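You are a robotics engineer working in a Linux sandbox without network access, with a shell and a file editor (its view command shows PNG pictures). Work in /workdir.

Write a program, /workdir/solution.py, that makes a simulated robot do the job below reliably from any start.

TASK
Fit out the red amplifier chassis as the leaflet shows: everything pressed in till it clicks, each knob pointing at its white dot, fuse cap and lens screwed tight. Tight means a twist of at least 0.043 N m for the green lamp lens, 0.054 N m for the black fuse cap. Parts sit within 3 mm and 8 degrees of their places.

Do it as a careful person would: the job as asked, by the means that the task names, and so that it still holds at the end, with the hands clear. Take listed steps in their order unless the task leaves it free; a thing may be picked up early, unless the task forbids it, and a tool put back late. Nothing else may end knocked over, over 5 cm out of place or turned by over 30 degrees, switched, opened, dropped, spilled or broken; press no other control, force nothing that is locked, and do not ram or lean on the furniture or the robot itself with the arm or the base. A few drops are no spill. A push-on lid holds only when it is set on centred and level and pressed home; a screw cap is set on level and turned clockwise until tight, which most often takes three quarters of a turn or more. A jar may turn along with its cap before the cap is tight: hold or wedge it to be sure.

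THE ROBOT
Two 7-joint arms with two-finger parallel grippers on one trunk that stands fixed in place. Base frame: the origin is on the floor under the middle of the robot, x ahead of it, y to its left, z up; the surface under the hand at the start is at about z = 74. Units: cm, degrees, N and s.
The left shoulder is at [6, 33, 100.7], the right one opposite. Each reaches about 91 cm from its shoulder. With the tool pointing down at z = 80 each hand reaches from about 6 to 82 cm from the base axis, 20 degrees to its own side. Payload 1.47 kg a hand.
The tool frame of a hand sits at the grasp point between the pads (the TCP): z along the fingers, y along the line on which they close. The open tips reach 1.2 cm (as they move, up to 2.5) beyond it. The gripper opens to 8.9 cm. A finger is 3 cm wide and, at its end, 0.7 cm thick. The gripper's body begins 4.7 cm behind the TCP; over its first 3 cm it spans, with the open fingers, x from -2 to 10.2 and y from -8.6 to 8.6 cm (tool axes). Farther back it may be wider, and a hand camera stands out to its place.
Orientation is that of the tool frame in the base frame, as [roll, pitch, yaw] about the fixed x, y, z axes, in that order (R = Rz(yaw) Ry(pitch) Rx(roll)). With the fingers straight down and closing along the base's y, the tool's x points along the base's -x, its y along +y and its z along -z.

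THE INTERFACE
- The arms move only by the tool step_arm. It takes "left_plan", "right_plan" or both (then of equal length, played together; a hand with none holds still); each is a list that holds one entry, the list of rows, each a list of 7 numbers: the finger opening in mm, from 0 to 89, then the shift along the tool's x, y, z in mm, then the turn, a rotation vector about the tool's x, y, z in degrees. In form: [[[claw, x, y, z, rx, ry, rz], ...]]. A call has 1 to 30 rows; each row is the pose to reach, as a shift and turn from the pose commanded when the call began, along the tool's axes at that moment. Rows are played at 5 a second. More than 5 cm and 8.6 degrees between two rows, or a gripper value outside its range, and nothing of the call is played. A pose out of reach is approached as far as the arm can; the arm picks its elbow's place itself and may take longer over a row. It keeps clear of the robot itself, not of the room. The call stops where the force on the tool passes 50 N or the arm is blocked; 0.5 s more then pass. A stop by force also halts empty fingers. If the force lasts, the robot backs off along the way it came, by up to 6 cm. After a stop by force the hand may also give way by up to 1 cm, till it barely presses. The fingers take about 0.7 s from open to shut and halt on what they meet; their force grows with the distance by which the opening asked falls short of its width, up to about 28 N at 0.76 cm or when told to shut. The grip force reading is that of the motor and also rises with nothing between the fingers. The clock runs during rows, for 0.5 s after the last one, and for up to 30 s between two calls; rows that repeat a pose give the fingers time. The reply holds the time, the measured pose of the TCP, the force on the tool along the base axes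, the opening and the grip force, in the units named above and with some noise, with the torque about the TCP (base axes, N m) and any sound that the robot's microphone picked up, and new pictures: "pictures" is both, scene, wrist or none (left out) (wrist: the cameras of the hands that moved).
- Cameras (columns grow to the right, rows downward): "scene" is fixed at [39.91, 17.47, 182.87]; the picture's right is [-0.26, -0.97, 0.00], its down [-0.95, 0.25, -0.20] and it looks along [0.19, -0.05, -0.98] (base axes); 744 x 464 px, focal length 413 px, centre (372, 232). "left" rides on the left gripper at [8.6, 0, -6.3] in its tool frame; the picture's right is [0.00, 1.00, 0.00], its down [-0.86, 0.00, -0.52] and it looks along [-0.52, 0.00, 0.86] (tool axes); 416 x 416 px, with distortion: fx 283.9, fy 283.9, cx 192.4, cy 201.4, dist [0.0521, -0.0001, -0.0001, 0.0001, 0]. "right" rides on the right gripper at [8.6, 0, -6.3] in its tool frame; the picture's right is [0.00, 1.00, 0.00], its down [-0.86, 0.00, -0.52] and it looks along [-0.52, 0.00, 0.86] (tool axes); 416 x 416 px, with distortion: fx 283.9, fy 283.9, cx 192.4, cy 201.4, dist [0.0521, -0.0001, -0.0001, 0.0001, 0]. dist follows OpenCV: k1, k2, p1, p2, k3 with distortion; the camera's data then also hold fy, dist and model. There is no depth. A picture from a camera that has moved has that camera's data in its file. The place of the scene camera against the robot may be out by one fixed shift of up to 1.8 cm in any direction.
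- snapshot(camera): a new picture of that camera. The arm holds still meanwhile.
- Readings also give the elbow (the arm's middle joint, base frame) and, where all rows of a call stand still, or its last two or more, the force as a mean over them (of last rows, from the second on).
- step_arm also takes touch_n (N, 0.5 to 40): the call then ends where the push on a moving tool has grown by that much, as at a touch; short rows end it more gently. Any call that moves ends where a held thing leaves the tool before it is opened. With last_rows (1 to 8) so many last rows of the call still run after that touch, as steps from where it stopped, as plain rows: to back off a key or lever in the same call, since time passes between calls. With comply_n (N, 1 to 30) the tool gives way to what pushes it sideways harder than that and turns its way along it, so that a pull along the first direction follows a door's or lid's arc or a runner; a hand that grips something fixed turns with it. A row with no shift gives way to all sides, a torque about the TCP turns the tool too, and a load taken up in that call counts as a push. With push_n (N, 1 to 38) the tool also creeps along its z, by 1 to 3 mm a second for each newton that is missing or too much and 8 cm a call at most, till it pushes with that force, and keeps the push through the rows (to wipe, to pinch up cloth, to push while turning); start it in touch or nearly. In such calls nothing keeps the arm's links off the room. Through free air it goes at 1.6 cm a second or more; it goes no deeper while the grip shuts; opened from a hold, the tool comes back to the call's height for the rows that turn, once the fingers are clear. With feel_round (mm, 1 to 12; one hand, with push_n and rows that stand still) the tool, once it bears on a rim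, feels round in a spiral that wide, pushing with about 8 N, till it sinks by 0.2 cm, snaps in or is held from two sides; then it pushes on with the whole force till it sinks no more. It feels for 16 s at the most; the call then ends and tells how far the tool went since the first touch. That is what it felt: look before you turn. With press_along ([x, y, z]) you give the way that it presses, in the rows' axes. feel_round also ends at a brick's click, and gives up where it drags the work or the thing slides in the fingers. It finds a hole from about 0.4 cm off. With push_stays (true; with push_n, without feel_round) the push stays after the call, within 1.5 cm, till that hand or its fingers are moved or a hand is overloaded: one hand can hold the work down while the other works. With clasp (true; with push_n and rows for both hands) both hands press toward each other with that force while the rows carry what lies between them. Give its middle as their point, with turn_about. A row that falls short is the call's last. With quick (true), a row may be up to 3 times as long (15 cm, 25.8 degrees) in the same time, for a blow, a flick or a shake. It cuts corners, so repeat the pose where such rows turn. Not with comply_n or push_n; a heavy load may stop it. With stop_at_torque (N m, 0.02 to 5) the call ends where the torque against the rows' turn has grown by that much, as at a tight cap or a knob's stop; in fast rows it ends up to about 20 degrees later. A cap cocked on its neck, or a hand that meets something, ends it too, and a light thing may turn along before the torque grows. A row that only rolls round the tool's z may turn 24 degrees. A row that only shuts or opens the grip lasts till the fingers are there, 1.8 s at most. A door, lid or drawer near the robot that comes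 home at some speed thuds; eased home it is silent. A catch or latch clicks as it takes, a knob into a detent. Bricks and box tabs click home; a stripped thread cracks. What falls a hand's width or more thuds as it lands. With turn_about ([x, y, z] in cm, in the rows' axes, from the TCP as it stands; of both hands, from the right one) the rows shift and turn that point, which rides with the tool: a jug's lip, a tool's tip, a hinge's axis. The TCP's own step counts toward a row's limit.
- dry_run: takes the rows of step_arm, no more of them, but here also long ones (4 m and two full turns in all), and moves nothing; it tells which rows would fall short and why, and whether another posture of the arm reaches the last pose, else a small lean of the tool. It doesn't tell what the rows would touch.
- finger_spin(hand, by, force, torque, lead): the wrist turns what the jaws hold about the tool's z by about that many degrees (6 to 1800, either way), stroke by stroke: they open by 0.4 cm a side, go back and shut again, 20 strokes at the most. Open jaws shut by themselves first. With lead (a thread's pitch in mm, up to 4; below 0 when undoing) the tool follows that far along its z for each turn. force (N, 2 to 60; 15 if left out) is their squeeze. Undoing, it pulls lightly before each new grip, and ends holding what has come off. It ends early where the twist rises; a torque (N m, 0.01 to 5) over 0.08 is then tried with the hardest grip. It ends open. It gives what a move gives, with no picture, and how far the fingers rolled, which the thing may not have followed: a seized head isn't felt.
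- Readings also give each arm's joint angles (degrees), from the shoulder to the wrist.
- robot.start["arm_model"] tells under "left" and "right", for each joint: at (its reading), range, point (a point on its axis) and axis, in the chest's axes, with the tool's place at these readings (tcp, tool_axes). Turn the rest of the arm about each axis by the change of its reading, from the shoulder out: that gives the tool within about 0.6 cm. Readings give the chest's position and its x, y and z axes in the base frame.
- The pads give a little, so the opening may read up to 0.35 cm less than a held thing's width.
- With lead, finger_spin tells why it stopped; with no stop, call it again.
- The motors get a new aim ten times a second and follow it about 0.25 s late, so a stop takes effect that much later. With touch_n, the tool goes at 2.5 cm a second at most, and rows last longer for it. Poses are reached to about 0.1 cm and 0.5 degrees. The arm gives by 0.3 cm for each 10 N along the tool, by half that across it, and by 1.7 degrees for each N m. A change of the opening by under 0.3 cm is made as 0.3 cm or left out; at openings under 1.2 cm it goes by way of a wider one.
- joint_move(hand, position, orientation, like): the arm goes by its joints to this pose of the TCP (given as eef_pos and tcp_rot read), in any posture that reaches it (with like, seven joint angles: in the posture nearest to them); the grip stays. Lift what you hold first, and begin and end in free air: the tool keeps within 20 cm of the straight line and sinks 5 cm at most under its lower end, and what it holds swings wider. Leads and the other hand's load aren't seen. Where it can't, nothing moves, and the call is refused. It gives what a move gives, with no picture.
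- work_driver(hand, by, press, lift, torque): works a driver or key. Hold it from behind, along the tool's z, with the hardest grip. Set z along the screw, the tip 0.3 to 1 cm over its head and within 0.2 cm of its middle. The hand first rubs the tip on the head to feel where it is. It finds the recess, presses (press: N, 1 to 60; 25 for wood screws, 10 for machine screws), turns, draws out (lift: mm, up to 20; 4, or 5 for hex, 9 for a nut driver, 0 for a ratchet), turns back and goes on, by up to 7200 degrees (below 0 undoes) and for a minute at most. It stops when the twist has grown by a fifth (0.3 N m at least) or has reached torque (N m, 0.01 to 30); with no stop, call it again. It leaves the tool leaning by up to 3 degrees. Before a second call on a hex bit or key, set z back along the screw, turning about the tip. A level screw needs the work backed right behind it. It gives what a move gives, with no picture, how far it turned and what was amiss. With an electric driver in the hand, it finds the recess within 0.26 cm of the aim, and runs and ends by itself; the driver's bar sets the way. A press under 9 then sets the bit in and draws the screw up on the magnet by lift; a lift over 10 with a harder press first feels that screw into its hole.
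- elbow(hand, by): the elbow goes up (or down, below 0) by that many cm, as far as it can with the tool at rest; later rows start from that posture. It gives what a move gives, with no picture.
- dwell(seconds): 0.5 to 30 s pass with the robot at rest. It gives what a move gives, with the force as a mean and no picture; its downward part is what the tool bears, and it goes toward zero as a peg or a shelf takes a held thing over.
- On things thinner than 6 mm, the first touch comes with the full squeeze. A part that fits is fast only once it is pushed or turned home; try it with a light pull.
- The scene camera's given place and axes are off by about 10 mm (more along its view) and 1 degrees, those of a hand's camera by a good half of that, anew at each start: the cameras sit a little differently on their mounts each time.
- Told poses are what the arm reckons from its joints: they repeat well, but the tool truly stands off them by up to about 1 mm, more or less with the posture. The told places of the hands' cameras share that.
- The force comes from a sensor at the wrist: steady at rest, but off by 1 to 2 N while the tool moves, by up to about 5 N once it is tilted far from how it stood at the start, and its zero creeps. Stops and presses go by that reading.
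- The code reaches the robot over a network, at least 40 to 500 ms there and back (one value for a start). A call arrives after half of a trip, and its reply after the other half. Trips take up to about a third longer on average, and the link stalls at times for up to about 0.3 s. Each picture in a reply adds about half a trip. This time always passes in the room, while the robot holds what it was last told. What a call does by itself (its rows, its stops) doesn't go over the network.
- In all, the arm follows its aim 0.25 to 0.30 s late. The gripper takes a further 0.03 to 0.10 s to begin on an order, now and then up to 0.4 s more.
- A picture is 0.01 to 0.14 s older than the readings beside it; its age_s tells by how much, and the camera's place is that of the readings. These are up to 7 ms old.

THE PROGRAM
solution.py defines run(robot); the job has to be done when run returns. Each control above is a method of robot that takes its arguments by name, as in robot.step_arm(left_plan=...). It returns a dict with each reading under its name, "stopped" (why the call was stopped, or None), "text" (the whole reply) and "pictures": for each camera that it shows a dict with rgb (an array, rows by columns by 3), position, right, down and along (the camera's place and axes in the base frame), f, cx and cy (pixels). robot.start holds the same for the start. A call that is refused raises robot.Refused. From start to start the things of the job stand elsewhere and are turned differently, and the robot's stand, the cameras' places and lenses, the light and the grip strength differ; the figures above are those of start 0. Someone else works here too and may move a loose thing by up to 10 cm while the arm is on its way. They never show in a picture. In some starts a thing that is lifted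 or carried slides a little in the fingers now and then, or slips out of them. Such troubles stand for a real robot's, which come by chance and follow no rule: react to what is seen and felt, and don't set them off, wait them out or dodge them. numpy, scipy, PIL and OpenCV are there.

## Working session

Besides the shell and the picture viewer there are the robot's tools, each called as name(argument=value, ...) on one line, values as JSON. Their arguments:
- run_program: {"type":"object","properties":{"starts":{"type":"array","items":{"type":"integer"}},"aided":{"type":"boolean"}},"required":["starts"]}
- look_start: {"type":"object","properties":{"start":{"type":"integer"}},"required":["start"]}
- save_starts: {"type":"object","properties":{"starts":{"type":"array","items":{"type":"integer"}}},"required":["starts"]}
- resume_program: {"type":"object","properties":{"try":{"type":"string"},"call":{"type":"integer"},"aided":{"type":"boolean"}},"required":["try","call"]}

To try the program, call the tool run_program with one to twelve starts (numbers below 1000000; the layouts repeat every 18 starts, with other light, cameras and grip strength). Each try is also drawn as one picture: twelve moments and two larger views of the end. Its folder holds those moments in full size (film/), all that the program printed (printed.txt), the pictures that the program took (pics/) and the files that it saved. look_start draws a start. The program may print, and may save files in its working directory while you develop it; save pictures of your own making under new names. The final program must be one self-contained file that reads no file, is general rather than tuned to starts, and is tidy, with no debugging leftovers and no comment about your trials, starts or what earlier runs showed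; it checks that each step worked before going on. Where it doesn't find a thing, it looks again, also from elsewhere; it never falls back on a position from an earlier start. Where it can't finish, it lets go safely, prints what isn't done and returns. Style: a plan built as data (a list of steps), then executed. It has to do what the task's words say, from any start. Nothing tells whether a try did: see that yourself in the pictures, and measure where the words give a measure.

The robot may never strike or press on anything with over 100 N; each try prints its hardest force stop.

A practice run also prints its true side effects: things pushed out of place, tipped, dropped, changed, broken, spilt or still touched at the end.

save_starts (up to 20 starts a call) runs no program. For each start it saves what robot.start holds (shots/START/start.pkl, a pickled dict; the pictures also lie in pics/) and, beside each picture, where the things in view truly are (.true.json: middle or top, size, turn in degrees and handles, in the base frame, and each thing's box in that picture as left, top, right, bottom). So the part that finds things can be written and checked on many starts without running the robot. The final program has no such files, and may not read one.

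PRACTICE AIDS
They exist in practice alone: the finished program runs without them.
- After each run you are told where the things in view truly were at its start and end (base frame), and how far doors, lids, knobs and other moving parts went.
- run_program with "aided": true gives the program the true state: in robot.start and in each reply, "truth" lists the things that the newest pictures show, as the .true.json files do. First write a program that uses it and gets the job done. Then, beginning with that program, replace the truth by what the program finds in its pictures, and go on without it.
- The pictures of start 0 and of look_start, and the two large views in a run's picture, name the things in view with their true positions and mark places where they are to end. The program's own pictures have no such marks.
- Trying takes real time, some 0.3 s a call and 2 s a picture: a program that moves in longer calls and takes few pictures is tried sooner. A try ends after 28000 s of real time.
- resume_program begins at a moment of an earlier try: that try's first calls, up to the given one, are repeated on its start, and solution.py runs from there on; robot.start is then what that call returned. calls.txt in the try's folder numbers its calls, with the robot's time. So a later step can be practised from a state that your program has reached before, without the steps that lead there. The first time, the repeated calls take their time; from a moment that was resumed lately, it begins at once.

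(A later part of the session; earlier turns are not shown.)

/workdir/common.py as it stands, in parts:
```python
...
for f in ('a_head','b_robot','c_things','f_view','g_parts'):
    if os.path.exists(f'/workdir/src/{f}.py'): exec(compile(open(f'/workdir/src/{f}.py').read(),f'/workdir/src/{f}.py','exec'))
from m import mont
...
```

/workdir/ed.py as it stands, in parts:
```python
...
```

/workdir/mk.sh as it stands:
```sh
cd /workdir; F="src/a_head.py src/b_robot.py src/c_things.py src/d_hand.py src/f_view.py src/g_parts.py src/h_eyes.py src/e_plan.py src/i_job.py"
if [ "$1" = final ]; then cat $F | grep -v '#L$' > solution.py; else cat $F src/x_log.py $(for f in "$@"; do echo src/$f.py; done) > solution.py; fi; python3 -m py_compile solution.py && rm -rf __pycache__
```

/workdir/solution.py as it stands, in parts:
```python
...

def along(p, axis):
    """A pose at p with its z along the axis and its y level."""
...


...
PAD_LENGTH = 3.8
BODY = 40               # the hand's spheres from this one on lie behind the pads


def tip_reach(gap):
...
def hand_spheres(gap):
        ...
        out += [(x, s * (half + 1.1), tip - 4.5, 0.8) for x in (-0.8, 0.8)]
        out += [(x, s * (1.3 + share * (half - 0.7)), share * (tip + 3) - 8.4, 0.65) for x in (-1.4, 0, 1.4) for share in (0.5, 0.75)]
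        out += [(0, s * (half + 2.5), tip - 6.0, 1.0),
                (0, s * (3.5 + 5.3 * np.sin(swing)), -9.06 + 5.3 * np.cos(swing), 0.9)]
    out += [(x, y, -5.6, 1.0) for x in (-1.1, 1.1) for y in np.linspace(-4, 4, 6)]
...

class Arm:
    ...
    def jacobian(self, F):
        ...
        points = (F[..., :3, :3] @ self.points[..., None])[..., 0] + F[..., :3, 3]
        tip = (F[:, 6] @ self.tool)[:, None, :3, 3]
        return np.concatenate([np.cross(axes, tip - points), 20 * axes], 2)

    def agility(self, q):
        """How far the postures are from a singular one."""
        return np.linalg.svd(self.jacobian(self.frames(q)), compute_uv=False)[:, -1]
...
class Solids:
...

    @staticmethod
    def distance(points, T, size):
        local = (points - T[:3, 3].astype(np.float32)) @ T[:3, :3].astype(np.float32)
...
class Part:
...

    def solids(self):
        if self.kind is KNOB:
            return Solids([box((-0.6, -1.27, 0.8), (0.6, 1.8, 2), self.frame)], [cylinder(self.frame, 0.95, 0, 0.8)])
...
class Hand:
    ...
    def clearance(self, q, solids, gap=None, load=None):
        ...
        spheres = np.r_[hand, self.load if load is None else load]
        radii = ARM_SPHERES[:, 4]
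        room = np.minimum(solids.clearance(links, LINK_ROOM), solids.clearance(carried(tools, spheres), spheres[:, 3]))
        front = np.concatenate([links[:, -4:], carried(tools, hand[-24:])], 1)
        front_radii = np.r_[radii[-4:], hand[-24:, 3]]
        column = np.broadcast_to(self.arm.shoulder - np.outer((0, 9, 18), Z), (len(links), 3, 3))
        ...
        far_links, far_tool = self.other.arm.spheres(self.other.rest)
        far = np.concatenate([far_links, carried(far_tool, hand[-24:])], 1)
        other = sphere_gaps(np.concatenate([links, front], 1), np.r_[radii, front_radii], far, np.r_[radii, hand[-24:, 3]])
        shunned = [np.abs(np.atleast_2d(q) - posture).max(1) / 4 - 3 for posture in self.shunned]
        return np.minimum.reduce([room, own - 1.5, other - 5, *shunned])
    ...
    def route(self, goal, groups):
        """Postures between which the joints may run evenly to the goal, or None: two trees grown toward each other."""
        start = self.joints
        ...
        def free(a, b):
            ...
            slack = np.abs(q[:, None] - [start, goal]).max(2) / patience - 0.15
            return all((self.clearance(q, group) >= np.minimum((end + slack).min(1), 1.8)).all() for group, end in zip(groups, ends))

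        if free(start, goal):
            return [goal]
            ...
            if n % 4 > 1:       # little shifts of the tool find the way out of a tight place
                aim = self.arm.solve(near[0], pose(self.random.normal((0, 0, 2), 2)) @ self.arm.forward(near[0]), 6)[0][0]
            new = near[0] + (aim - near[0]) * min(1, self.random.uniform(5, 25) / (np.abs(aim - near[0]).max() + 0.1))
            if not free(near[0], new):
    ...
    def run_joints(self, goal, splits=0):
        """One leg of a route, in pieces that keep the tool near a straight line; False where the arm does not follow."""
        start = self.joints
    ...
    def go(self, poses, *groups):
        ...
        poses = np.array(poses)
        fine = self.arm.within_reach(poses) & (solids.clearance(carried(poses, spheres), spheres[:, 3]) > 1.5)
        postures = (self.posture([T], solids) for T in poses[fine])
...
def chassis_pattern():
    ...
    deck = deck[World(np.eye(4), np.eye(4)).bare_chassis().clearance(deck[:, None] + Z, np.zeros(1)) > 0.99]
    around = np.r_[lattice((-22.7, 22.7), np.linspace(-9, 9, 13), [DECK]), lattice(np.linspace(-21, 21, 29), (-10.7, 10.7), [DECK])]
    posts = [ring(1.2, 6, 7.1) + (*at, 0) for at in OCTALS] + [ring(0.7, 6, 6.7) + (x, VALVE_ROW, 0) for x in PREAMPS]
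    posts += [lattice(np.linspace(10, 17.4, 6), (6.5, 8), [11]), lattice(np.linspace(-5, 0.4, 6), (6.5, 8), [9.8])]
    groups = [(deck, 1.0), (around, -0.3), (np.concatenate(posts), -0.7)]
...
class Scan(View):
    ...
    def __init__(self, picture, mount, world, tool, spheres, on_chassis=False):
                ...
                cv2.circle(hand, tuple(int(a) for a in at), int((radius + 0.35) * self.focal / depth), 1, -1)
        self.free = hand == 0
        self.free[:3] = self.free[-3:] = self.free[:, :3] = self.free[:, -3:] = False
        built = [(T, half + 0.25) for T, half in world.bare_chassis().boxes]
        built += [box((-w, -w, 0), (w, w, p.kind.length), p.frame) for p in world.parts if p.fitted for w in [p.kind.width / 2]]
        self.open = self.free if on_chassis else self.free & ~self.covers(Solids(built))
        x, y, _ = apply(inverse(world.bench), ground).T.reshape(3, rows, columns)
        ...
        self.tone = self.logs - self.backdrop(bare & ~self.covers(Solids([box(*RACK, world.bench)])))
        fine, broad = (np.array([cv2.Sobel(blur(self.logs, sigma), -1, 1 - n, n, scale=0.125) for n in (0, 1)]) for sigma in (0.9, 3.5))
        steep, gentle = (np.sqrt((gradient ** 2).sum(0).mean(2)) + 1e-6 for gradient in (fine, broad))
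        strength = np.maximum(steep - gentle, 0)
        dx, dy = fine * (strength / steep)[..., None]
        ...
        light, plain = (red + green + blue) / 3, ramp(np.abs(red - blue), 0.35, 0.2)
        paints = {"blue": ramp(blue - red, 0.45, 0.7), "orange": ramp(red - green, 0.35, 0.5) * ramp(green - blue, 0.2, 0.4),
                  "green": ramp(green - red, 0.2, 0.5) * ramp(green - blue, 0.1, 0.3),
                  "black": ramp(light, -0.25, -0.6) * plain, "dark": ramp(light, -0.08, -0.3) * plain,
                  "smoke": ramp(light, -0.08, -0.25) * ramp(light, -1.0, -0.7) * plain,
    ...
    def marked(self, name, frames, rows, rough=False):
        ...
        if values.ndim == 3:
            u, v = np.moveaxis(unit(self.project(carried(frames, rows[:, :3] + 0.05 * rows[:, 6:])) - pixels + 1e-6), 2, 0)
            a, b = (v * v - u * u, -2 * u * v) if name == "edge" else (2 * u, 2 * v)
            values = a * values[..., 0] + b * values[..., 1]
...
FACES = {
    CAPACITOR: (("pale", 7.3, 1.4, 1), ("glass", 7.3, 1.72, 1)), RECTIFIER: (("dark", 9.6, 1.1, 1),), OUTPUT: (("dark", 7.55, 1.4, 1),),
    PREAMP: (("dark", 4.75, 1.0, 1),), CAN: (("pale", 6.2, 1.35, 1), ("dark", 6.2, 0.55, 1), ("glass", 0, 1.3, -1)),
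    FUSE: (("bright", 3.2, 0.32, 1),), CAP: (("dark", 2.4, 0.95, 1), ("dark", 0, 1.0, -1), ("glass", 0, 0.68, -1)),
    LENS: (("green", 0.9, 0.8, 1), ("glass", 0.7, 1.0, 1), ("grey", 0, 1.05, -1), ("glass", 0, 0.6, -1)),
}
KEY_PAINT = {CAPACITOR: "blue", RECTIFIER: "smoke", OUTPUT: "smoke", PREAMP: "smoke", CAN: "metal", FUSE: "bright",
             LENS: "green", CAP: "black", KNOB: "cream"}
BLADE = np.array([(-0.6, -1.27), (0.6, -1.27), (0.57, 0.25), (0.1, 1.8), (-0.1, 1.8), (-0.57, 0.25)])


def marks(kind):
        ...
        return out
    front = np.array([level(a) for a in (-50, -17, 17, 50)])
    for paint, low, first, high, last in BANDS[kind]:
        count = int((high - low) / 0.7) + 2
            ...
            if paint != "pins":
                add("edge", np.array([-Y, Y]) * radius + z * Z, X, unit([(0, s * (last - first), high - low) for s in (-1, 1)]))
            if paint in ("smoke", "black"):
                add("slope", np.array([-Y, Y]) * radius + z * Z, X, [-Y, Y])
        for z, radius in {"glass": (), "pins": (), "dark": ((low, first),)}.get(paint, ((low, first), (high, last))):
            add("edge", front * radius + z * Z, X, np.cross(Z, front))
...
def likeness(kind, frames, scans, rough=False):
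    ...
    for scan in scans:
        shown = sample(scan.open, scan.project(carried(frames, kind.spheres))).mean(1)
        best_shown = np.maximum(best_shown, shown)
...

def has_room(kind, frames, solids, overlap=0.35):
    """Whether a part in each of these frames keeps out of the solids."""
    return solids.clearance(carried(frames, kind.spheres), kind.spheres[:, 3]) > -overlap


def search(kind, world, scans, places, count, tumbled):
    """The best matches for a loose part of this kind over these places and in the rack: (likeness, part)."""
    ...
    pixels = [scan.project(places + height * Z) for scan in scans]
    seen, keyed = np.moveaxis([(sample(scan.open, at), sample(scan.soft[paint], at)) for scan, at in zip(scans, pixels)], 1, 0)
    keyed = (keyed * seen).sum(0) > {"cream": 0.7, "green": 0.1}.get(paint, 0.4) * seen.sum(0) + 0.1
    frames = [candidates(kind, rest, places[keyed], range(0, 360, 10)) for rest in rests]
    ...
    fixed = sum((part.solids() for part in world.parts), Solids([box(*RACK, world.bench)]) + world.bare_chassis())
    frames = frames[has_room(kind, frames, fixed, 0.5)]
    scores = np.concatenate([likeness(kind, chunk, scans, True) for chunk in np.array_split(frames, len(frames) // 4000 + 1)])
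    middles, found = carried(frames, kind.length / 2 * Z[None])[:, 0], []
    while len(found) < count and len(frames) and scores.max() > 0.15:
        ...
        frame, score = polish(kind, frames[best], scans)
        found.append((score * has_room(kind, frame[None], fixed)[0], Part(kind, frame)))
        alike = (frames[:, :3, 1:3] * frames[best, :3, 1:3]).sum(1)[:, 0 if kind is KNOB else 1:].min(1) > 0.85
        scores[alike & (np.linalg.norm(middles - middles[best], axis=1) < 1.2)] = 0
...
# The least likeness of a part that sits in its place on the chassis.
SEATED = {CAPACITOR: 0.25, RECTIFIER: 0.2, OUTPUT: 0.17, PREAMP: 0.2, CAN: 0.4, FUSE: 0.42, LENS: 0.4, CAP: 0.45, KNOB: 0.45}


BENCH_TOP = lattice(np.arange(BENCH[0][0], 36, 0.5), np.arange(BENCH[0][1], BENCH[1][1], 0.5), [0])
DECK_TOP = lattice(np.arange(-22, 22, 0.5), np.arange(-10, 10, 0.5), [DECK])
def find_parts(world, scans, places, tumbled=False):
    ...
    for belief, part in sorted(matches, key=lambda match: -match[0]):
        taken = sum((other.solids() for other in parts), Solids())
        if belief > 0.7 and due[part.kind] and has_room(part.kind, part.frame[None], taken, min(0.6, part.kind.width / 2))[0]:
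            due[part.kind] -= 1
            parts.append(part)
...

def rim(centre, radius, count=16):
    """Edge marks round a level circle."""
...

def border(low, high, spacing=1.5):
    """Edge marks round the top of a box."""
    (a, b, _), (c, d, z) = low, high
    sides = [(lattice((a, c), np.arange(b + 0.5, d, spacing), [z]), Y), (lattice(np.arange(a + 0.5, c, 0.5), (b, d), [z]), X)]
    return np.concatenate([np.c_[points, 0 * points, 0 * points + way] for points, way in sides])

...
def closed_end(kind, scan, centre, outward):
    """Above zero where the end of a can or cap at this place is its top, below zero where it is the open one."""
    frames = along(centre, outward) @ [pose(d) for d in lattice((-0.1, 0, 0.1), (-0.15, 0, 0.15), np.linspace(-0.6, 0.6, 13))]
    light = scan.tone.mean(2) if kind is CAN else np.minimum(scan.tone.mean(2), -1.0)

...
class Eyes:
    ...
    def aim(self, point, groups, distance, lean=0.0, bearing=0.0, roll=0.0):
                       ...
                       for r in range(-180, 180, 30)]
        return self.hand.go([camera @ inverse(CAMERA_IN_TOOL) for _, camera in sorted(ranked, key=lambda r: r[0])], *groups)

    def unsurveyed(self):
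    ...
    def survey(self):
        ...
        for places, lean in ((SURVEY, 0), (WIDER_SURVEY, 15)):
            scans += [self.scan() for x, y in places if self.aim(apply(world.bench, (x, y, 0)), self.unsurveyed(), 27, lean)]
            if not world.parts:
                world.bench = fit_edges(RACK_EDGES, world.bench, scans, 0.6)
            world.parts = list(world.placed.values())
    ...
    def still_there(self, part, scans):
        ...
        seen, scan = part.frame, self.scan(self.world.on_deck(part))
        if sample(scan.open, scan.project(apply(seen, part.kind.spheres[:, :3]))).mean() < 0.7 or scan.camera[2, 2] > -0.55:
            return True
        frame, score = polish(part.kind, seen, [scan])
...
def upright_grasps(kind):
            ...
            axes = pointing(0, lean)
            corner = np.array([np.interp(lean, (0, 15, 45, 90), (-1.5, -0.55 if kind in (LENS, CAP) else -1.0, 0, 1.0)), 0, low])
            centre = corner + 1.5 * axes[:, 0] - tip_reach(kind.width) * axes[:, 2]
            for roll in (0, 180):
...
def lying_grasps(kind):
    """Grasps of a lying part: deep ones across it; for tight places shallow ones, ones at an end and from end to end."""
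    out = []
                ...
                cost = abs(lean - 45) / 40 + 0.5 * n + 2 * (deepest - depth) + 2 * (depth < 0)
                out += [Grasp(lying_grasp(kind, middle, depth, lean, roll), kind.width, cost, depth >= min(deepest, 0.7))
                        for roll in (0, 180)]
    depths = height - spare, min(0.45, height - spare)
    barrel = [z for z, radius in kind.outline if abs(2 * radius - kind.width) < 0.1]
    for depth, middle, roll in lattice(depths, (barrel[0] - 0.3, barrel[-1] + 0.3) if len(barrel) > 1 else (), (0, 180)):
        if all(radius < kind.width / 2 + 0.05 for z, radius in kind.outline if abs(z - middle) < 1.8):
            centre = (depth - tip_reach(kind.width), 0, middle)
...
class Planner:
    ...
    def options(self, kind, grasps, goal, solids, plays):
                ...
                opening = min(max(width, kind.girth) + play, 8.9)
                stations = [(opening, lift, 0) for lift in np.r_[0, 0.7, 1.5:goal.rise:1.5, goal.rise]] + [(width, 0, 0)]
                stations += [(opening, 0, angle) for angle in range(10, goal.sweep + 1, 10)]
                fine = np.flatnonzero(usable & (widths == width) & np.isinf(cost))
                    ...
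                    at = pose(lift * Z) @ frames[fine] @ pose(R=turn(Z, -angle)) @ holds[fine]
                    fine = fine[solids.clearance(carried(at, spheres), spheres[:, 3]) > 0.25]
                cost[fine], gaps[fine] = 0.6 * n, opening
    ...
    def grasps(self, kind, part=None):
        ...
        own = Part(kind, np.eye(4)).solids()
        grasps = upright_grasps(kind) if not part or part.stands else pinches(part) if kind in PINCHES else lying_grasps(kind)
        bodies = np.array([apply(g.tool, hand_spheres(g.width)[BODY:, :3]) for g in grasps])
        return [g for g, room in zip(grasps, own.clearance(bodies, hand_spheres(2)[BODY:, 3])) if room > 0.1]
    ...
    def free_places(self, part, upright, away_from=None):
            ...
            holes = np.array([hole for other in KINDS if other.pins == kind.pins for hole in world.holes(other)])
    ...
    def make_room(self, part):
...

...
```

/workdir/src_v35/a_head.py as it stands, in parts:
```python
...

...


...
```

```bash
cd /workdir && python3 - <<'P'
from ed import sub
# one helper for sphere sets carried by frames
sub('b_robot','''    @staticmethod
    def distance(''','''    def gaps(self, frames, spheres):
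        """The least gap between the solids and these spheres (x, y, z, radius), for each frame that carries them."""
        return self.clearance(carried(frames, spheres), spheres[:, 3])

    @staticmethod
    def distance(''')
sub('b_robot','''[:, None, :3, 3]



def sphere_gaps''','''[:, None, :3, 3]


def sphere_gaps''')
sub('b_robot','''        out += [(x, s * (1.3 + share * (half - 0.7)), share * (tip + 3) - 8.4, 0.65) for x in (-1.4, 0, 1.4) for share in (0.5, 0.75)]
''','''        out += [(x, s * (1.3 + share * (half - 0.7)), share * (tip + 3) - 8.4, 0.65)
                for x in (-1.4, 0, 1.4) for share in (0.5, 0.75)]
''')
sub('b_robot','''BODY = 40               # the hand's spheres from this one on lie behind the pads
''','''BODY = 40               # the hand's spheres from this one on lie behind the pads
HOUSING = -24           # and from this one on behind the fingers
''')
sub('d_hand','solids.clearance(carried(tools, spheres), spheres[:, 3]))','solids.gaps(tools, spheres))')
sub('d_hand','solids.clearance(carried(poses, spheres), spheres[:, 3])','solids.gaps(poses, spheres)')
sub('d_hand','''        radii = ARM_SPHERES[:, 4]
''','''        radii, housing = ARM_SPHERES[:, 4], hand[HOUSING:]
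''')
sub('d_hand','''carried(tools, hand[-24:])], 1)
        front_radii = np.r_[radii[-4:], hand[-24:, 3]]''','''carried(tools, housing)], 1)
        front_radii = np.r_[radii[-4:], housing[:, 3]]''')
sub('d_hand','''        far = np.concatenate([far_links, carried(far_tool, hand[-24:])], 1)
        other = sphere_gaps(np.concatenate([links, front], 1), np.r_[radii, front_radii], far, np.r_[radii, hand[-24:, 3]])
''','''        far, far_radii = np.concatenate([far_links, carried(far_tool, housing)], 1), np.r_[radii, housing[:, 3]]
        other = sphere_gaps(np.concatenate([links, front], 1), np.r_[radii, front_radii], far, far_radii)
''')
sub('d_hand','''            return all((self.clearance(q, group) >= np.minimum((end + slack).min(1), 1.8)).all() for group, end in zip(groups, ends))
''','''            return all((self.clearance(q, group) >= np.minimum((end + slack).min(1), 1.8)).all()
                       for group, end in zip(groups, ends))
''')
sub('d_hand','''                aim = self.arm.solve(near[0], pose(self.random.normal((0, 0, 2), 2)) @ self.arm.forward(near[0]), 6)[0][0]
''','''                nearby = pose(self.random.normal((0, 0, 2), 2)) @ self.arm.forward(near[0])
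                aim = self.arm.solve(near[0], nearby, 6)[0][0]
''')
sub('d_hand','''"""One leg of a route, in pieces that keep the tool near a straight line; False where the arm does not follow."""''','''"""One leg of a route, in pieces that keep the tool near a straight line; False where the arm strays."""''')
sub('d_hand','''        """Postures between which the joints may run evenly to the goal, or None: two trees grown toward each other."""''','''        """Postures between which the joints may run evenly to the goal, or None: two trees grown till they meet."""''')
sub('f_view','''    around = np.r_[lattice((-22.7, 22.7), np.linspace(-9, 9, 13), [DECK]), lattice(np.linspace(-21, 21, 29), (-10.7, 10.7), [DECK])]
''','''    around = np.r_[lattice((-22.7, 22.7), np.linspace(-9, 9, 13), [DECK]),
                   lattice(np.linspace(-21, 21, 29), (-10.7, 10.7), [DECK])]
''')
sub('g_parts','''        built += [box((-w, -w, 0), (w, w, p.kind.length), p.frame) for p in world.parts if p.fitted for w in [p.kind.width / 2]]
''','''        built += [box((-w, -w, 0), (w, w, part.kind.length), part.frame)
                  for part in world.parts if part.fitted for w in [part.kind.width / 2]]
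''')
sub('g_parts','''        fine, broad = (np.array([cv2.Sobel(blur(self.logs, sigma), -1, 1 - n, n, scale=0.125) for n in (0, 1)]) for sigma in (0.9, 3.5))
''','''        fine, broad = (np.array([cv2.Sobel(blur(self.logs, sigma), -1, 1 - n, n, scale=0.125) for n in (0, 1)])
                       for sigma in (0.9, 3.5))
''')
sub('g_parts','''        paints = {"blue": ramp(blue - red, 0.45, 0.7), "orange": ramp(red - green, 0.35, 0.5) * ramp(green - blue, 0.2, 0.4),
''','''        paints = {"blue": ramp(blue - red, 0.45, 0.7),
                  "orange": ramp(red - green, 0.35, 0.5) * ramp(green - blue, 0.2, 0.4),
''')
sub('g_parts','''            u, v = np.moveaxis(unit(self.project(carried(frames, rows[:, :3] + 0.05 * rows[:, 6:])) - pixels + 1e-6), 2, 0)
''','''            ahead = self.project(carried(frames, rows[:, :3] + 0.05 * rows[:, 6:]))
            u, v = np.moveaxis(unit(ahead - pixels + 1e-6), 2, 0)
''')
sub('g_parts','''    CAPACITOR: (("pale", 7.3, 1.4, 1), ("glass", 7.3, 1.72, 1)), RECTIFIER: (("dark", 9.6, 1.1, 1),), OUTPUT: (("dark", 7.55, 1.4, 1),),
    PREAMP: (("dark", 4.75, 1.0, 1),), CAN: (("pale", 6.2, 1.35, 1), ("dark", 6.2, 0.55, 1), ("glass", 0, 1.3, -1)),
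    FUSE: (("bright", 3.2, 0.32, 1),), CAP: (("dark", 2.4, 0.95, 1), ("dark", 0, 1.0, -1), ("glass", 0, 0.68, -1)),
    LENS: (("green", 0.9, 0.8, 1), ("glass", 0.7, 1.0, 1), ("grey", 0, 1.05, -1), ("glass", 0, 0.6, -1)),
''','''    CAPACITOR: (("pale", 7.3, 1.4, 1), ("glass", 7.3, 1.72, 1)),
    RECTIFIER: (("dark", 9.6, 1.1, 1),),
    OUTPUT: (("dark", 7.55, 1.4, 1),),
    PREAMP: (("dark", 4.75, 1.0, 1),),
    CAN: (("pale", 6.2, 1.35, 1), ("dark", 6.2, 0.55, 1), ("glass", 0, 1.3, -1)),
    FUSE: (("bright", 3.2, 0.32, 1),),
    LENS: (("green", 0.9, 0.8, 1), ("glass", 0.7, 1.0, 1), ("grey", 0, 1.05, -1), ("glass", 0, 0.6, -1)),
    CAP: (("dark", 2.4, 0.95, 1), ("dark", 0, 1.0, -1), ("glass", 0, 0.68, -1)),
''')
sub('g_parts','''                add("edge", np.array([-Y, Y]) * radius + z * Z, X, unit([(0, s * (last - first), high - low) for s in (-1, 1)]))
            if paint in ("smoke", "black"):
                add("slope", np.array([-Y, Y]) * radius + z * Z, X, [-Y, Y])
''','''                add("edge", sides * radius + z * Z, X, unit(sides * (last - first) + (high - low) * Z))
            if paint in ("smoke", "black"):
                add("slope", sides * radius + z * Z, X, sides)
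''')
sub('g_parts','''    front = np.array([level(a) for a in (-50, -17, 17, 50)])
''','''    front, sides = np.array([level(a) for a in (-50, -17, 17, 50)]), np.array([-Y, Y])
''')
sub('g_parts','''    seen, keyed = np.moveaxis([(sample(scan.open, at), sample(scan.soft[paint], at)) for scan, at in zip(scans, pixels)], 1, 0)
''','''    seen = np.array([sample(scan.open, at) for scan, at in zip(scans, pixels)])
    keyed = np.array([sample(scan.soft[paint], at) for scan, at in zip(scans, pixels)])
''')
sub('g_parts','''    scores = np.concatenate([likeness(kind, chunk, scans, True) for chunk in np.array_split(frames, len(frames) // 4000 + 1)])
''','''    chunks = np.array_split(frames, len(frames) // 4000 + 1)
    scores = np.concatenate([likeness(kind, chunk, scans, True) for chunk in chunks])
''')
sub('g_parts','''PREAMP: 0.2, CAN: 0.4, FUSE: 0.42, LENS: 0.4, CAP: 0.45, KNOB: 0.45}


BENCH_TOP''','''PREAMP: 0.2, CAN: 0.4,
          FUSE: 0.42, LENS: 0.4, CAP: 0.45, KNOB: 0.45}
# The places where a loose part may be.
BENCH_TOP''')
sub('g_parts','''        taken = sum((other.solids() for other in parts), Solids())
        if belief > 0.7 and due[part.kind] and has_room(part.kind, part.frame[None], taken, min(0.6, part.kind.width / 2))[0]:
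''','''        taken, overlap = sum((other.solids() for other in parts), Solids()), min(0.6, part.kind.width / 2)
        if belief > 0.7 and due[part.kind] and part.room(taken) > -overlap:
''')
sub('c_things','''    def solids(self):
        if self.kind is KNOB:''','''    def room(self, solids):
        """Its least gap to these solids."""
        return solids.gaps(self.frame[None], self.kind.spheres)[0]

    def solids(self):
        if self.kind is KNOB:''')
sub('g_parts','''    sides = [(lattice((a, c), np.arange(b + 0.5, d, spacing), [z]), Y), (lattice(np.arange(a + 0.5, c, 0.5), (b, d), [z]), X)]
''','''    sides = [(lattice((a, c), np.arange(b + 0.5, d, 1.5), [z]), Y),
             (lattice(np.arange(a + 0.5, c, 0.5), (b, d), [z]), X)]
''')
sub('g_parts','def border(low, high, spacing=1.5):','def border(low, high):')
sub('g_parts','def rim(centre, radius, count=16):','def rim(centre, radius, count):')
sub('g_parts','''    frames = along(centre, outward) @ [pose(d) for d in lattice((-0.1, 0, 0.1), (-0.15, 0, 0.15), np.linspace(-0.6, 0.6, 13))]
''','''    shifts = lattice((-0.1, 0, 0.1), (-0.15, 0, 0.15), np.linspace(-0.6, 0.6, 13))
    frames = along(centre, outward) @ [pose(shift) for shift in shifts]
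''')
sub('g_parts','''def has_room(kind, frames, solids, overlap=0.35):
    """Whether a part in each of these frames keeps out of the solids."""
    return solids.clearance(carried(frames, kind.spheres), kind.spheres[:, 3]) > -overlap


''','')
sub('g_parts','frames[has_room(kind, frames, fixed, 0.5)]','frames[fixed.gaps(frames, kind.spheres) > -0.5]')
sub('g_parts','''        found.append((score * has_room(kind, frame[None], fixed)[0], Part(kind, frame)))
''','''        part = Part(kind, frame)
        found.append((score * (part.room(fixed) > -0.35), part))
''')
sub('g_parts','''        self.free = hand == 0
        self.free[:3] = self.free[-3:] = self.free[:, :3] = self.free[:, -3:] = False
''','''        free = hand == 0
        free[:3] = free[-3:] = free[:, :3] = free[:, -3:] = False
''')
sub('g_parts','self.open = self.free if on_chassis else self.free & ~self.covers(Solids(built))','self.open = free if on_chassis else free & ~self.covers(Solids(built))')
sub('h_eyes','''        return self.hand.go([camera @ inverse(CAMERA_IN_TOOL) for _, camera in sorted(ranked, key=lambda r: r[0])], *groups)
''','''        ranked.sort(key=lambda viewpoint: viewpoint[0])
        return self.hand.go([camera @ inverse(CAMERA_IN_TOOL) for _, camera in ranked], *groups)
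''')
sub('h_eyes','''            scans += [self.scan() for x, y in places if self.aim(apply(world.bench, (x, y, 0)), self.unsurveyed(), 27, lean)]
''','''            scans += [self.scan() for x, y in places
                      if self.aim(apply(world.bench, (x, y, 0)), self.unsurveyed(), 27, lean)]
''')
sub('h_eyes','''        if sample(scan.open, scan.project(apply(seen, part.kind.spheres[:, :3]))).mean() < 0.7 or scan.camera[2, 2] > -0.55:
''','''        if scan.read(scan.open, seen[None], part.kind.spheres).mean() < 0.7 or scan.camera[2, 2] > -0.55:
''')
sub('g_parts','sample(scan.open, scan.project(carried(frames, kind.spheres))).mean(1)','scan.read(scan.open, frames, kind.spheres).mean(1)')
sub('e_plan','''            corner = np.array([np.interp(lean, (0, 15, 45, 90), (-1.5, -0.55 if kind in (LENS, CAP) else -1.0, 0, 1.0)), 0, low])
            centre = corner + ''','''            ahead = np.interp(lean, (0, 15, 45, 90), (-1.5, -0.55 if kind in (LENS, CAP) else -1.0, 0, 1.0))
            centre = (ahead, 0, low) + ''')
sub('e_plan','''"""Grasps of a lying part: deep ones across it; for tight places shallow ones, ones at an end and from end to end."""''','''"""Grasps of a lying part: deep ones across it; for tight places shallow ones, at an end, and from end to end."""''')
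sub('e_plan','''                out += [Grasp(lying_grasp(kind, middle, depth, lean, roll), kind.width, cost, depth >= min(deepest, 0.7))
                        for roll in (0, 180)]
''','''                firm = depth >= min(deepest, 0.7)
                out += [Grasp(lying_grasp(kind, middle, depth, lean, roll), kind.width, cost, firm)
                        for roll in (0, 180)]
''')
sub('e_plan','''    for depth, middle, roll in lattice(depths, (barrel[0] - 0.3, barrel[-1] + 0.3) if len(barrel) > 1 else (), (0, 180)):
''','''    ends = (barrel[0] - 0.3, barrel[-1] + 0.3) if len(barrel) > 1 else ()
    for depth, middle, roll in lattice(depths, ends, (0, 180)):
''')
sub('e_plan','''                stations = [(opening, lift, 0) for lift in np.r_[0, 0.7, 1.5:goal.rise:1.5, goal.rise]] + [(width, 0, 0)]
                stations += [''','''                stations = [(opening, lift, 0) for lift in np.r_[0, 0.7, 1.5:goal.rise:1.5, goal.rise]]
                stations += [(width, 0, 0)] + [''')
sub('e_plan','solids.clearance(carried(at, spheres), spheres[:, 3])','solids.gaps(at, spheres)')
sub('e_plan','''        grasps = upright_grasps(kind) if not part or part.stands else pinches(part) if kind in PINCHES else lying_grasps(kind)
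''','''        if not part or part.stands:
            grasps = upright_grasps(kind)
        else:
            grasps = pinches(part) if kind in PINCHES else lying_grasps(kind)
''')
sub('e_plan','holes[has_room(kind, holes, solids, -0.3) & (distances','holes[(solids.gaps(holes, kind.spheres) > 0.3) & (distances')
sub('e_plan','''            room = solids.clearance(carried(rests, kind.spheres), kind.spheres[:, 3])
            price = np.where(room > 0.8, 4 - room + np.abs(np.linalg.norm((places - shoulder)[:, :2], axis=1) - 56) / 20, np.inf)
''','''            room = solids.gaps(rests, kind.spheres)
            price = np.where(room > 0.8, 4 - room + np.abs(ground_distance(places, shoulder) - 56) / 20, np.inf)
''')
sub('a_head','''def along(p, axis):''','''def ground_distance(a, b):
    """The distance between points as seen from above."""
    return np.linalg.norm((a - b)[..., :2], axis=-1)


def along(p, axis):''')
sub('e_plan','np.linalg.norm((holes[:, :3, 3] - (away_from or part).middle)[:, :2], axis=1)','ground_distance(holes[:, :3, 3], (away_from or part).middle)')
sub('e_plan','np.linalg.norm((places - shoulder)[:, :2], axis=1) <','ground_distance(places, shoulder) <')
sub('e_plan','np.linalg.norm((places - (away_from or part).middle)[:, :2], axis=1)','ground_distance(places, (away_from or part).middle)')
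sub('e_plan','np.linalg.norm((apply(end, seats) - shoulder)[:, :2], axis=1)','ground_distance(apply(end, seats), shoulder)')
sub('e_plan','np.linalg.norm((apply(start, (*place, 0)) - shoulder)[:2])','ground_distance(apply(start, (*place, 0)), shoulder)')
sub('e_plan','(solids.clearance(carried(tools, spheres), spheres[:, 3]) > 0.3))','(solids.gaps(tools, spheres) > 0.3))')
sub('e_plan','''        gaps = {other: other.solids().clearance(carried(part.frame[None], part.kind.spheres), part.kind.spheres[:, 3])[0]
                for other in self.world.loose() if other is not part}
''','''        gaps = {other: part.room(other.solids()) for other in self.world.loose() if other is not part}
''')
sub('e_plan','around.clearance(carried(paths.reshape(-1, 4, 4), kind.spheres), kind.spheres[:, 3])','around.gaps(paths.reshape(-1, 4, 4), kind.spheres)')
sub('e_plan','solids.clearance(carried(tools, hand), hand[:, 3]).min()','solids.gaps(tools, hand).min()')
sub('e_plan','''                q = self.hand.posture([shifted(tools[0], 3 * Z), *tools[::2], tools[-1], shifted(tools[-1], 3 * Z)], solids, gap)
''','''                poses = [shifted(tools[0], 3 * Z), *tools[::2], tools[-1], shifted(tools[-1], 3 * Z)]
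                q = self.hand.posture(poses, solids, gap)
''')
sub('e_plan','''        gaps = {part: world.reserved.clearance(carried(part.frame[None], part.kind.spheres), part.kind.spheres[:, 3])[0]
                for part in world.loose() if not (part.stands and part.kind.holes)}
''','''        gaps = {part: part.room(world.reserved) for part in world.loose() if not (part.stands and part.kind.holes)}
''')
sub('e_plan','''        limits, needs = [], []
        for step in PLAN:
            way = (self.hand.arm.shoulder - self.world.seat(step)[:3, 3]) * (1, 1, 0)
            nearer = (d for d in np.r_[-0.15, 0.6:15] if self.seatable(step, shifted(self.world.chassis, d * unit(way))))
''','''        world, limits, needs = self.world, [], []
        for step in PLAN:
            way = (self.hand.arm.shoulder - world.seat(step)[:3, 3]) * (1, 1, 0)
            nearer = (d for d in np.r_[-0.15, 0.6:15] if self.seatable(step, shifted(world.chassis, d * unit(way))))
''')
sub('e_plan','''        outline = np.r_[lattice(np.linspace(-22, 22, 23), (-10, 10), [1]), lattice((-22, 22), np.linspace(-10, 10, 11), [1])]
''','''        outline = np.r_[lattice(np.linspace(-22, 22, 23), (-10, 10), [1], [0]),
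                        lattice((-22, 22), np.linspace(-10, 10, 11), [1], [0])]
''')
sub('e_plan','fixed.clearance(carried(frames, outline), np.zeros(len(outline)))','fixed.gaps(frames, outline)')
sub('e_plan','''            lowest = (carried(pose(R=axes)[None], spheres)[0, :, 2] - spheres[:, 3]).min() - tip_reach(width) + tip_reach(gap)
''','''            lowest = (spheres[:, :3] @ axes[2] - spheres[:, 3]).min() - tip_reach(width) + tip_reach(gap)
''')
sub('e_plan','solids.clearance(carried(tool[None], spheres), spheres[:, 3])[0]','solids.gaps(tool[None], spheres)[0]')
sub('i_job','''"""Makes the moves that next_move gives, until there is none or one to a seat: there it ends holding the part."""''','''"""Makes the moves that next_move gives, until there is none or one to a seat: then it ends holding the part."""''')
sub('i_job','''"""Looks at the parts of these steps where none covers them; a step whose part is not in its seat is due again."""''','''"""Looks at the uncovered parts of these steps; a step whose part is not in its seat is due again."""''')
P
sh mk.sh final; awk 'length>120' solution.py; grep -n has_room src/*.py *.py | head; OMP_NUM_THREADS=1 python3 mock2.py 0 2 5 9 13 16 | sed 's/ ([0-9]*s)$//' > /tmp/after.txt; diff /tmp/before.txt /tmp/after.txt && echo same
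```

```text
mock3.py:16:        if b[0]>-10.5 and -12.5<b[1]<55 and has_room(kind,f[None],sum((p.solids() for p in W.parts if p is not part),W.bare_chassis()+Solids([box(*RACK,W.bench)])),0)[0]: break
v5.py:11:        k=p.kind; cl=[(s2,q) for s2,q in mine if not has_room(k,p.frame[None],q.solids(),min(.6,k.width/2))[0]]
same
```

```bash
cd /workdir && cat common.py | head -30; cat > w19.py <<'P'
import sys
src=open('common.py').read().replace('/workdir/src/',f'/workdir/{sys.argv[1]}/').replace("'src/",f"'{sys.argv[1]}/")
exec(src)
E=loadrun('034_start93')
idx=[i for i in range(11,28) if E[i]['world'] and not E[i]['world'][2]]
W=World(*E[idx[-1]+3]['world'][:2])
scans=[scanof(E[i],W) for i in idx]
P=find_parts(W,scans,apply(W.bench,BENCH_TOP))
print(len(P),[(p.kind.name[:3],round(float(p.belief),4),p.middle.round(3).tolist()) for p in P][::3])
c=[p for p in P if p.kind is CAN][0]; print(closed_end(CAN,scans[3],c.middle,c.frame[:3,2]), fit_edges(RACK_EDGES,W.bench,scans,0.6)[:2,3])
P
python3 w19.py src; python3 w19.py src_v35
```

```text
import os,sys,pickle,json,time,glob
for f in ('a_head','b_robot','c_things','f_view','g_parts'):
    if os.path.exists(f'/workdir/src/{f}.py'): exec(compile(open(f'/workdir/src/{f}.py').read(),f'/workdir/src/{f}.py','exec'))
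from m import mont
log=lambda *a:None; off=lambda p:0
from PIL import Image
np.set_printoptions(precision=2,suppress=True,linewidth=170)
STARTS=(18,19,20,21,23,24,25,26,27,34)
def save(im,n='m'): Image.fromarray(np.clip(im,0,255).astype(np.uint8)).save(f'/workdir/pics/{n}.png')
NAMES={'capacitor':CAPACITOR,'rectifier':RECTIFIER,'output':OUTPUT,'preamp':PREAMP,'shielding':CAN,'cartridge':FUSE,'lens':LENS,'fuse cap':CAP,'knob':KNOB}
def kindof(x): return next((v for n,v in NAMES.items() if n in x['name']),None)
def alltruth(L):
    out=[]
    for e in L[::-1]:
        for x in e['truth'] or []:
            if kindof(x) and not any(o['name']==x['name'] and np.linalg.norm(np.subtract(o['centre'],x['centre']))<1 for o in out): out.append(x)
    return out
def load(s):
    L=pickle.load(open(f'runs/018_start{s}/log.pkl','rb')); M,C,B=pickle.load(open('cal.pkl','rb'))[s]
    if s==20: M=pose((0.25,0.2,0.1),turn((0.26,0.6,0),1)); C=pose((84.6,14.7,74),turn(Z,100)); B[2,3]=74
    W=World(B,C); sv=[e for e in L if e['tag']=='survey']
    return L,W,[Scan(e['pic'],M,W,e['pose'],hand_spheres(e['gap'])) for e in sv],alltruth(L)
def loadrun(run):
    return pickle.load(open(glob.glob(f'/workdir/runs/{run}')[0]+'/log.pkl','rb'))
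def scanof(e,on=False):
    W=World(*e['world'][:2]); W.parts=[Part(KINDS[k],f,ft) for k,f,ft in e['world'][2]]
    return Scan(dict(e['pic'],rgb=cv2.imdecode(e['png'],1)),e['mount'],W,e['pose'],np.r_[hand_spheres(e['gap']),e['load']],on),WTraceback (most recent call last):
  File "/workdir/w19.py", line 8, in <module>
    P=find_parts(W,scans,apply(W.bench,BENCH_TOP))
  File "/workdir/src/g_parts.py", line 284, in find_parts
    for score, part in search(kind, world, scans, places, 3 * due[kind] + 5, tumbled)]
                       ~~~~~~^^^^^^^^^^^^^^^^^^^^^^^^^^^^^^^^^^^^^^^^^^^^^^^^^^^^^^^^
  File "/workdir/src/g_parts.py", line 244, in search
    pixels = [scan.project(places + height * Z) for scan in scans]
              ^^^^^^^^^^^^
AttributeError: 'tuple' object has no attribute 'project'
Traceback (most recent call last):
  File "/workdir/w19.py", line 8, in <module>
    P=find_parts(W,scans,apply(W.bench,BENCH_TOP))
  File "/workdir/src_v35/g_parts.py", line 278, in find_parts
    for score, part in search(kind, world, scans, places, 3 * due[kind] + 5, tumbled)]
                       ~~~~~~^^^^^^^^^^^^^^^^^^^^^^^^^^^^^^^^^^^^^^^^^^^^^^^^^^^^^^^^
  File "/workdir/src_v35/g_parts.py", line 241, in search
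    pixels = [scan.project(places + height * Z) for scan in scans]
              ^^^^^^^^^^^^
AttributeError: 'tuple' object has no attribute 'project'
```

```bash
cd /workdir && sed -i 's/scanof(E\[i\],W)/scanof(E[i])[0]/' w19.py && python3 w19.py src; python3 w19.py src_v35; python3 - <<'P'
import ast,re
s=open('/workdir/solution.py').read(); t=ast.parse(s)
names=set()
for n in ast.walk(t):
    if isinstance(n,(ast.FunctionDef,ast.ClassDef)): names.add(n.name)
    elif isinstance(n,ast.Name) and isinstance(n.ctx,ast.Store): names.add(n.id)
    elif isinstance(n,ast.Attribute) and isinstance(n.ctx,ast.Store): names.add(n.attr)
    elif isinstance(n,ast.alias): names.add(n.name)
print([x for x in names if len(re.findall(r'\b'+x+r'\b',s))<2])
for f in ast.walk(t):
    if isinstance(f,ast.FunctionDef):
        loads={n.id for n in ast.walk(f) if isinstance(n,ast.Name) and isinstance(n.ctx,ast.Load)}
        st={n.id for n in ast.walk(f) if isinstance(n,ast.Name) and isinstance(n.ctx,ast.Store)}|{a.arg for a in f.args.args}
        u=st-loads-{'_','self'}
        if u: print(f.name,u)
import builtins
glob={n.id for n in ast.walk(t) if isinstance(n,ast.Name) and isinstance(n.ctx,ast.Load)}-names-set(dir(builtins))-{a.arg for a in ast.walk(t) if isinstance(a,ast.arg)}
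print(glob)
P
```

```text
18 [('shi', 1.1745, [47.829, 42.128, 75.4]), ('shi', 1.0773, [46.489, 35.008, 75.4]), ('pre', 1.0594, [54.349, 41.528, 75.05]), ('kno', 1.0362, [49.989, 2.988, 75.05]), ('rec', 0.9944, [57.489, 9.008, 79.75]), ('pre', 0.9766, [46.309, 29.888, 75.05])]
0.05 [57.53 -2.99]
18 [('shi', 1.1745, [47.829, 42.128, 75.4]), ('shi', 1.0773, [46.489, 35.008, 75.4]), ('pre', 1.0594, [54.349, 41.528, 75.05]), ('kno', 1.0362, [49.989, 2.988, 75.05]), ('rec', 0.9944, [57.489, 9.008, 79.75]), ('pre', 0.9766, [46.309, 29.888, 75.05])]
0.05 [57.53 -2.99]
['__add__', 'wrap', 'numpy', 'ndimage']
drop {'put', 'step'}
{'mishap', 'np'}
```

```bash
cd /workdir && python3 - <<'P'
from ed import sub
sub('a_head','from scipy import ndimage\n','')
sub('a_head','''def wrap(degrees):
    return (degrees + 180.0) % 360.0 - 180.0


''','')
sub('x_log','def log(','def wrap(d): return (d+180.0)%360.0-180.0\ndef log(')
s=open('common.py').read(); open('common.py','w').write(s.replace("log=lambda","wrap=lambda d:(d+180.)%360-180\nlog=lambda"))
P
sh mk.sh
```

```text
(no output)
```

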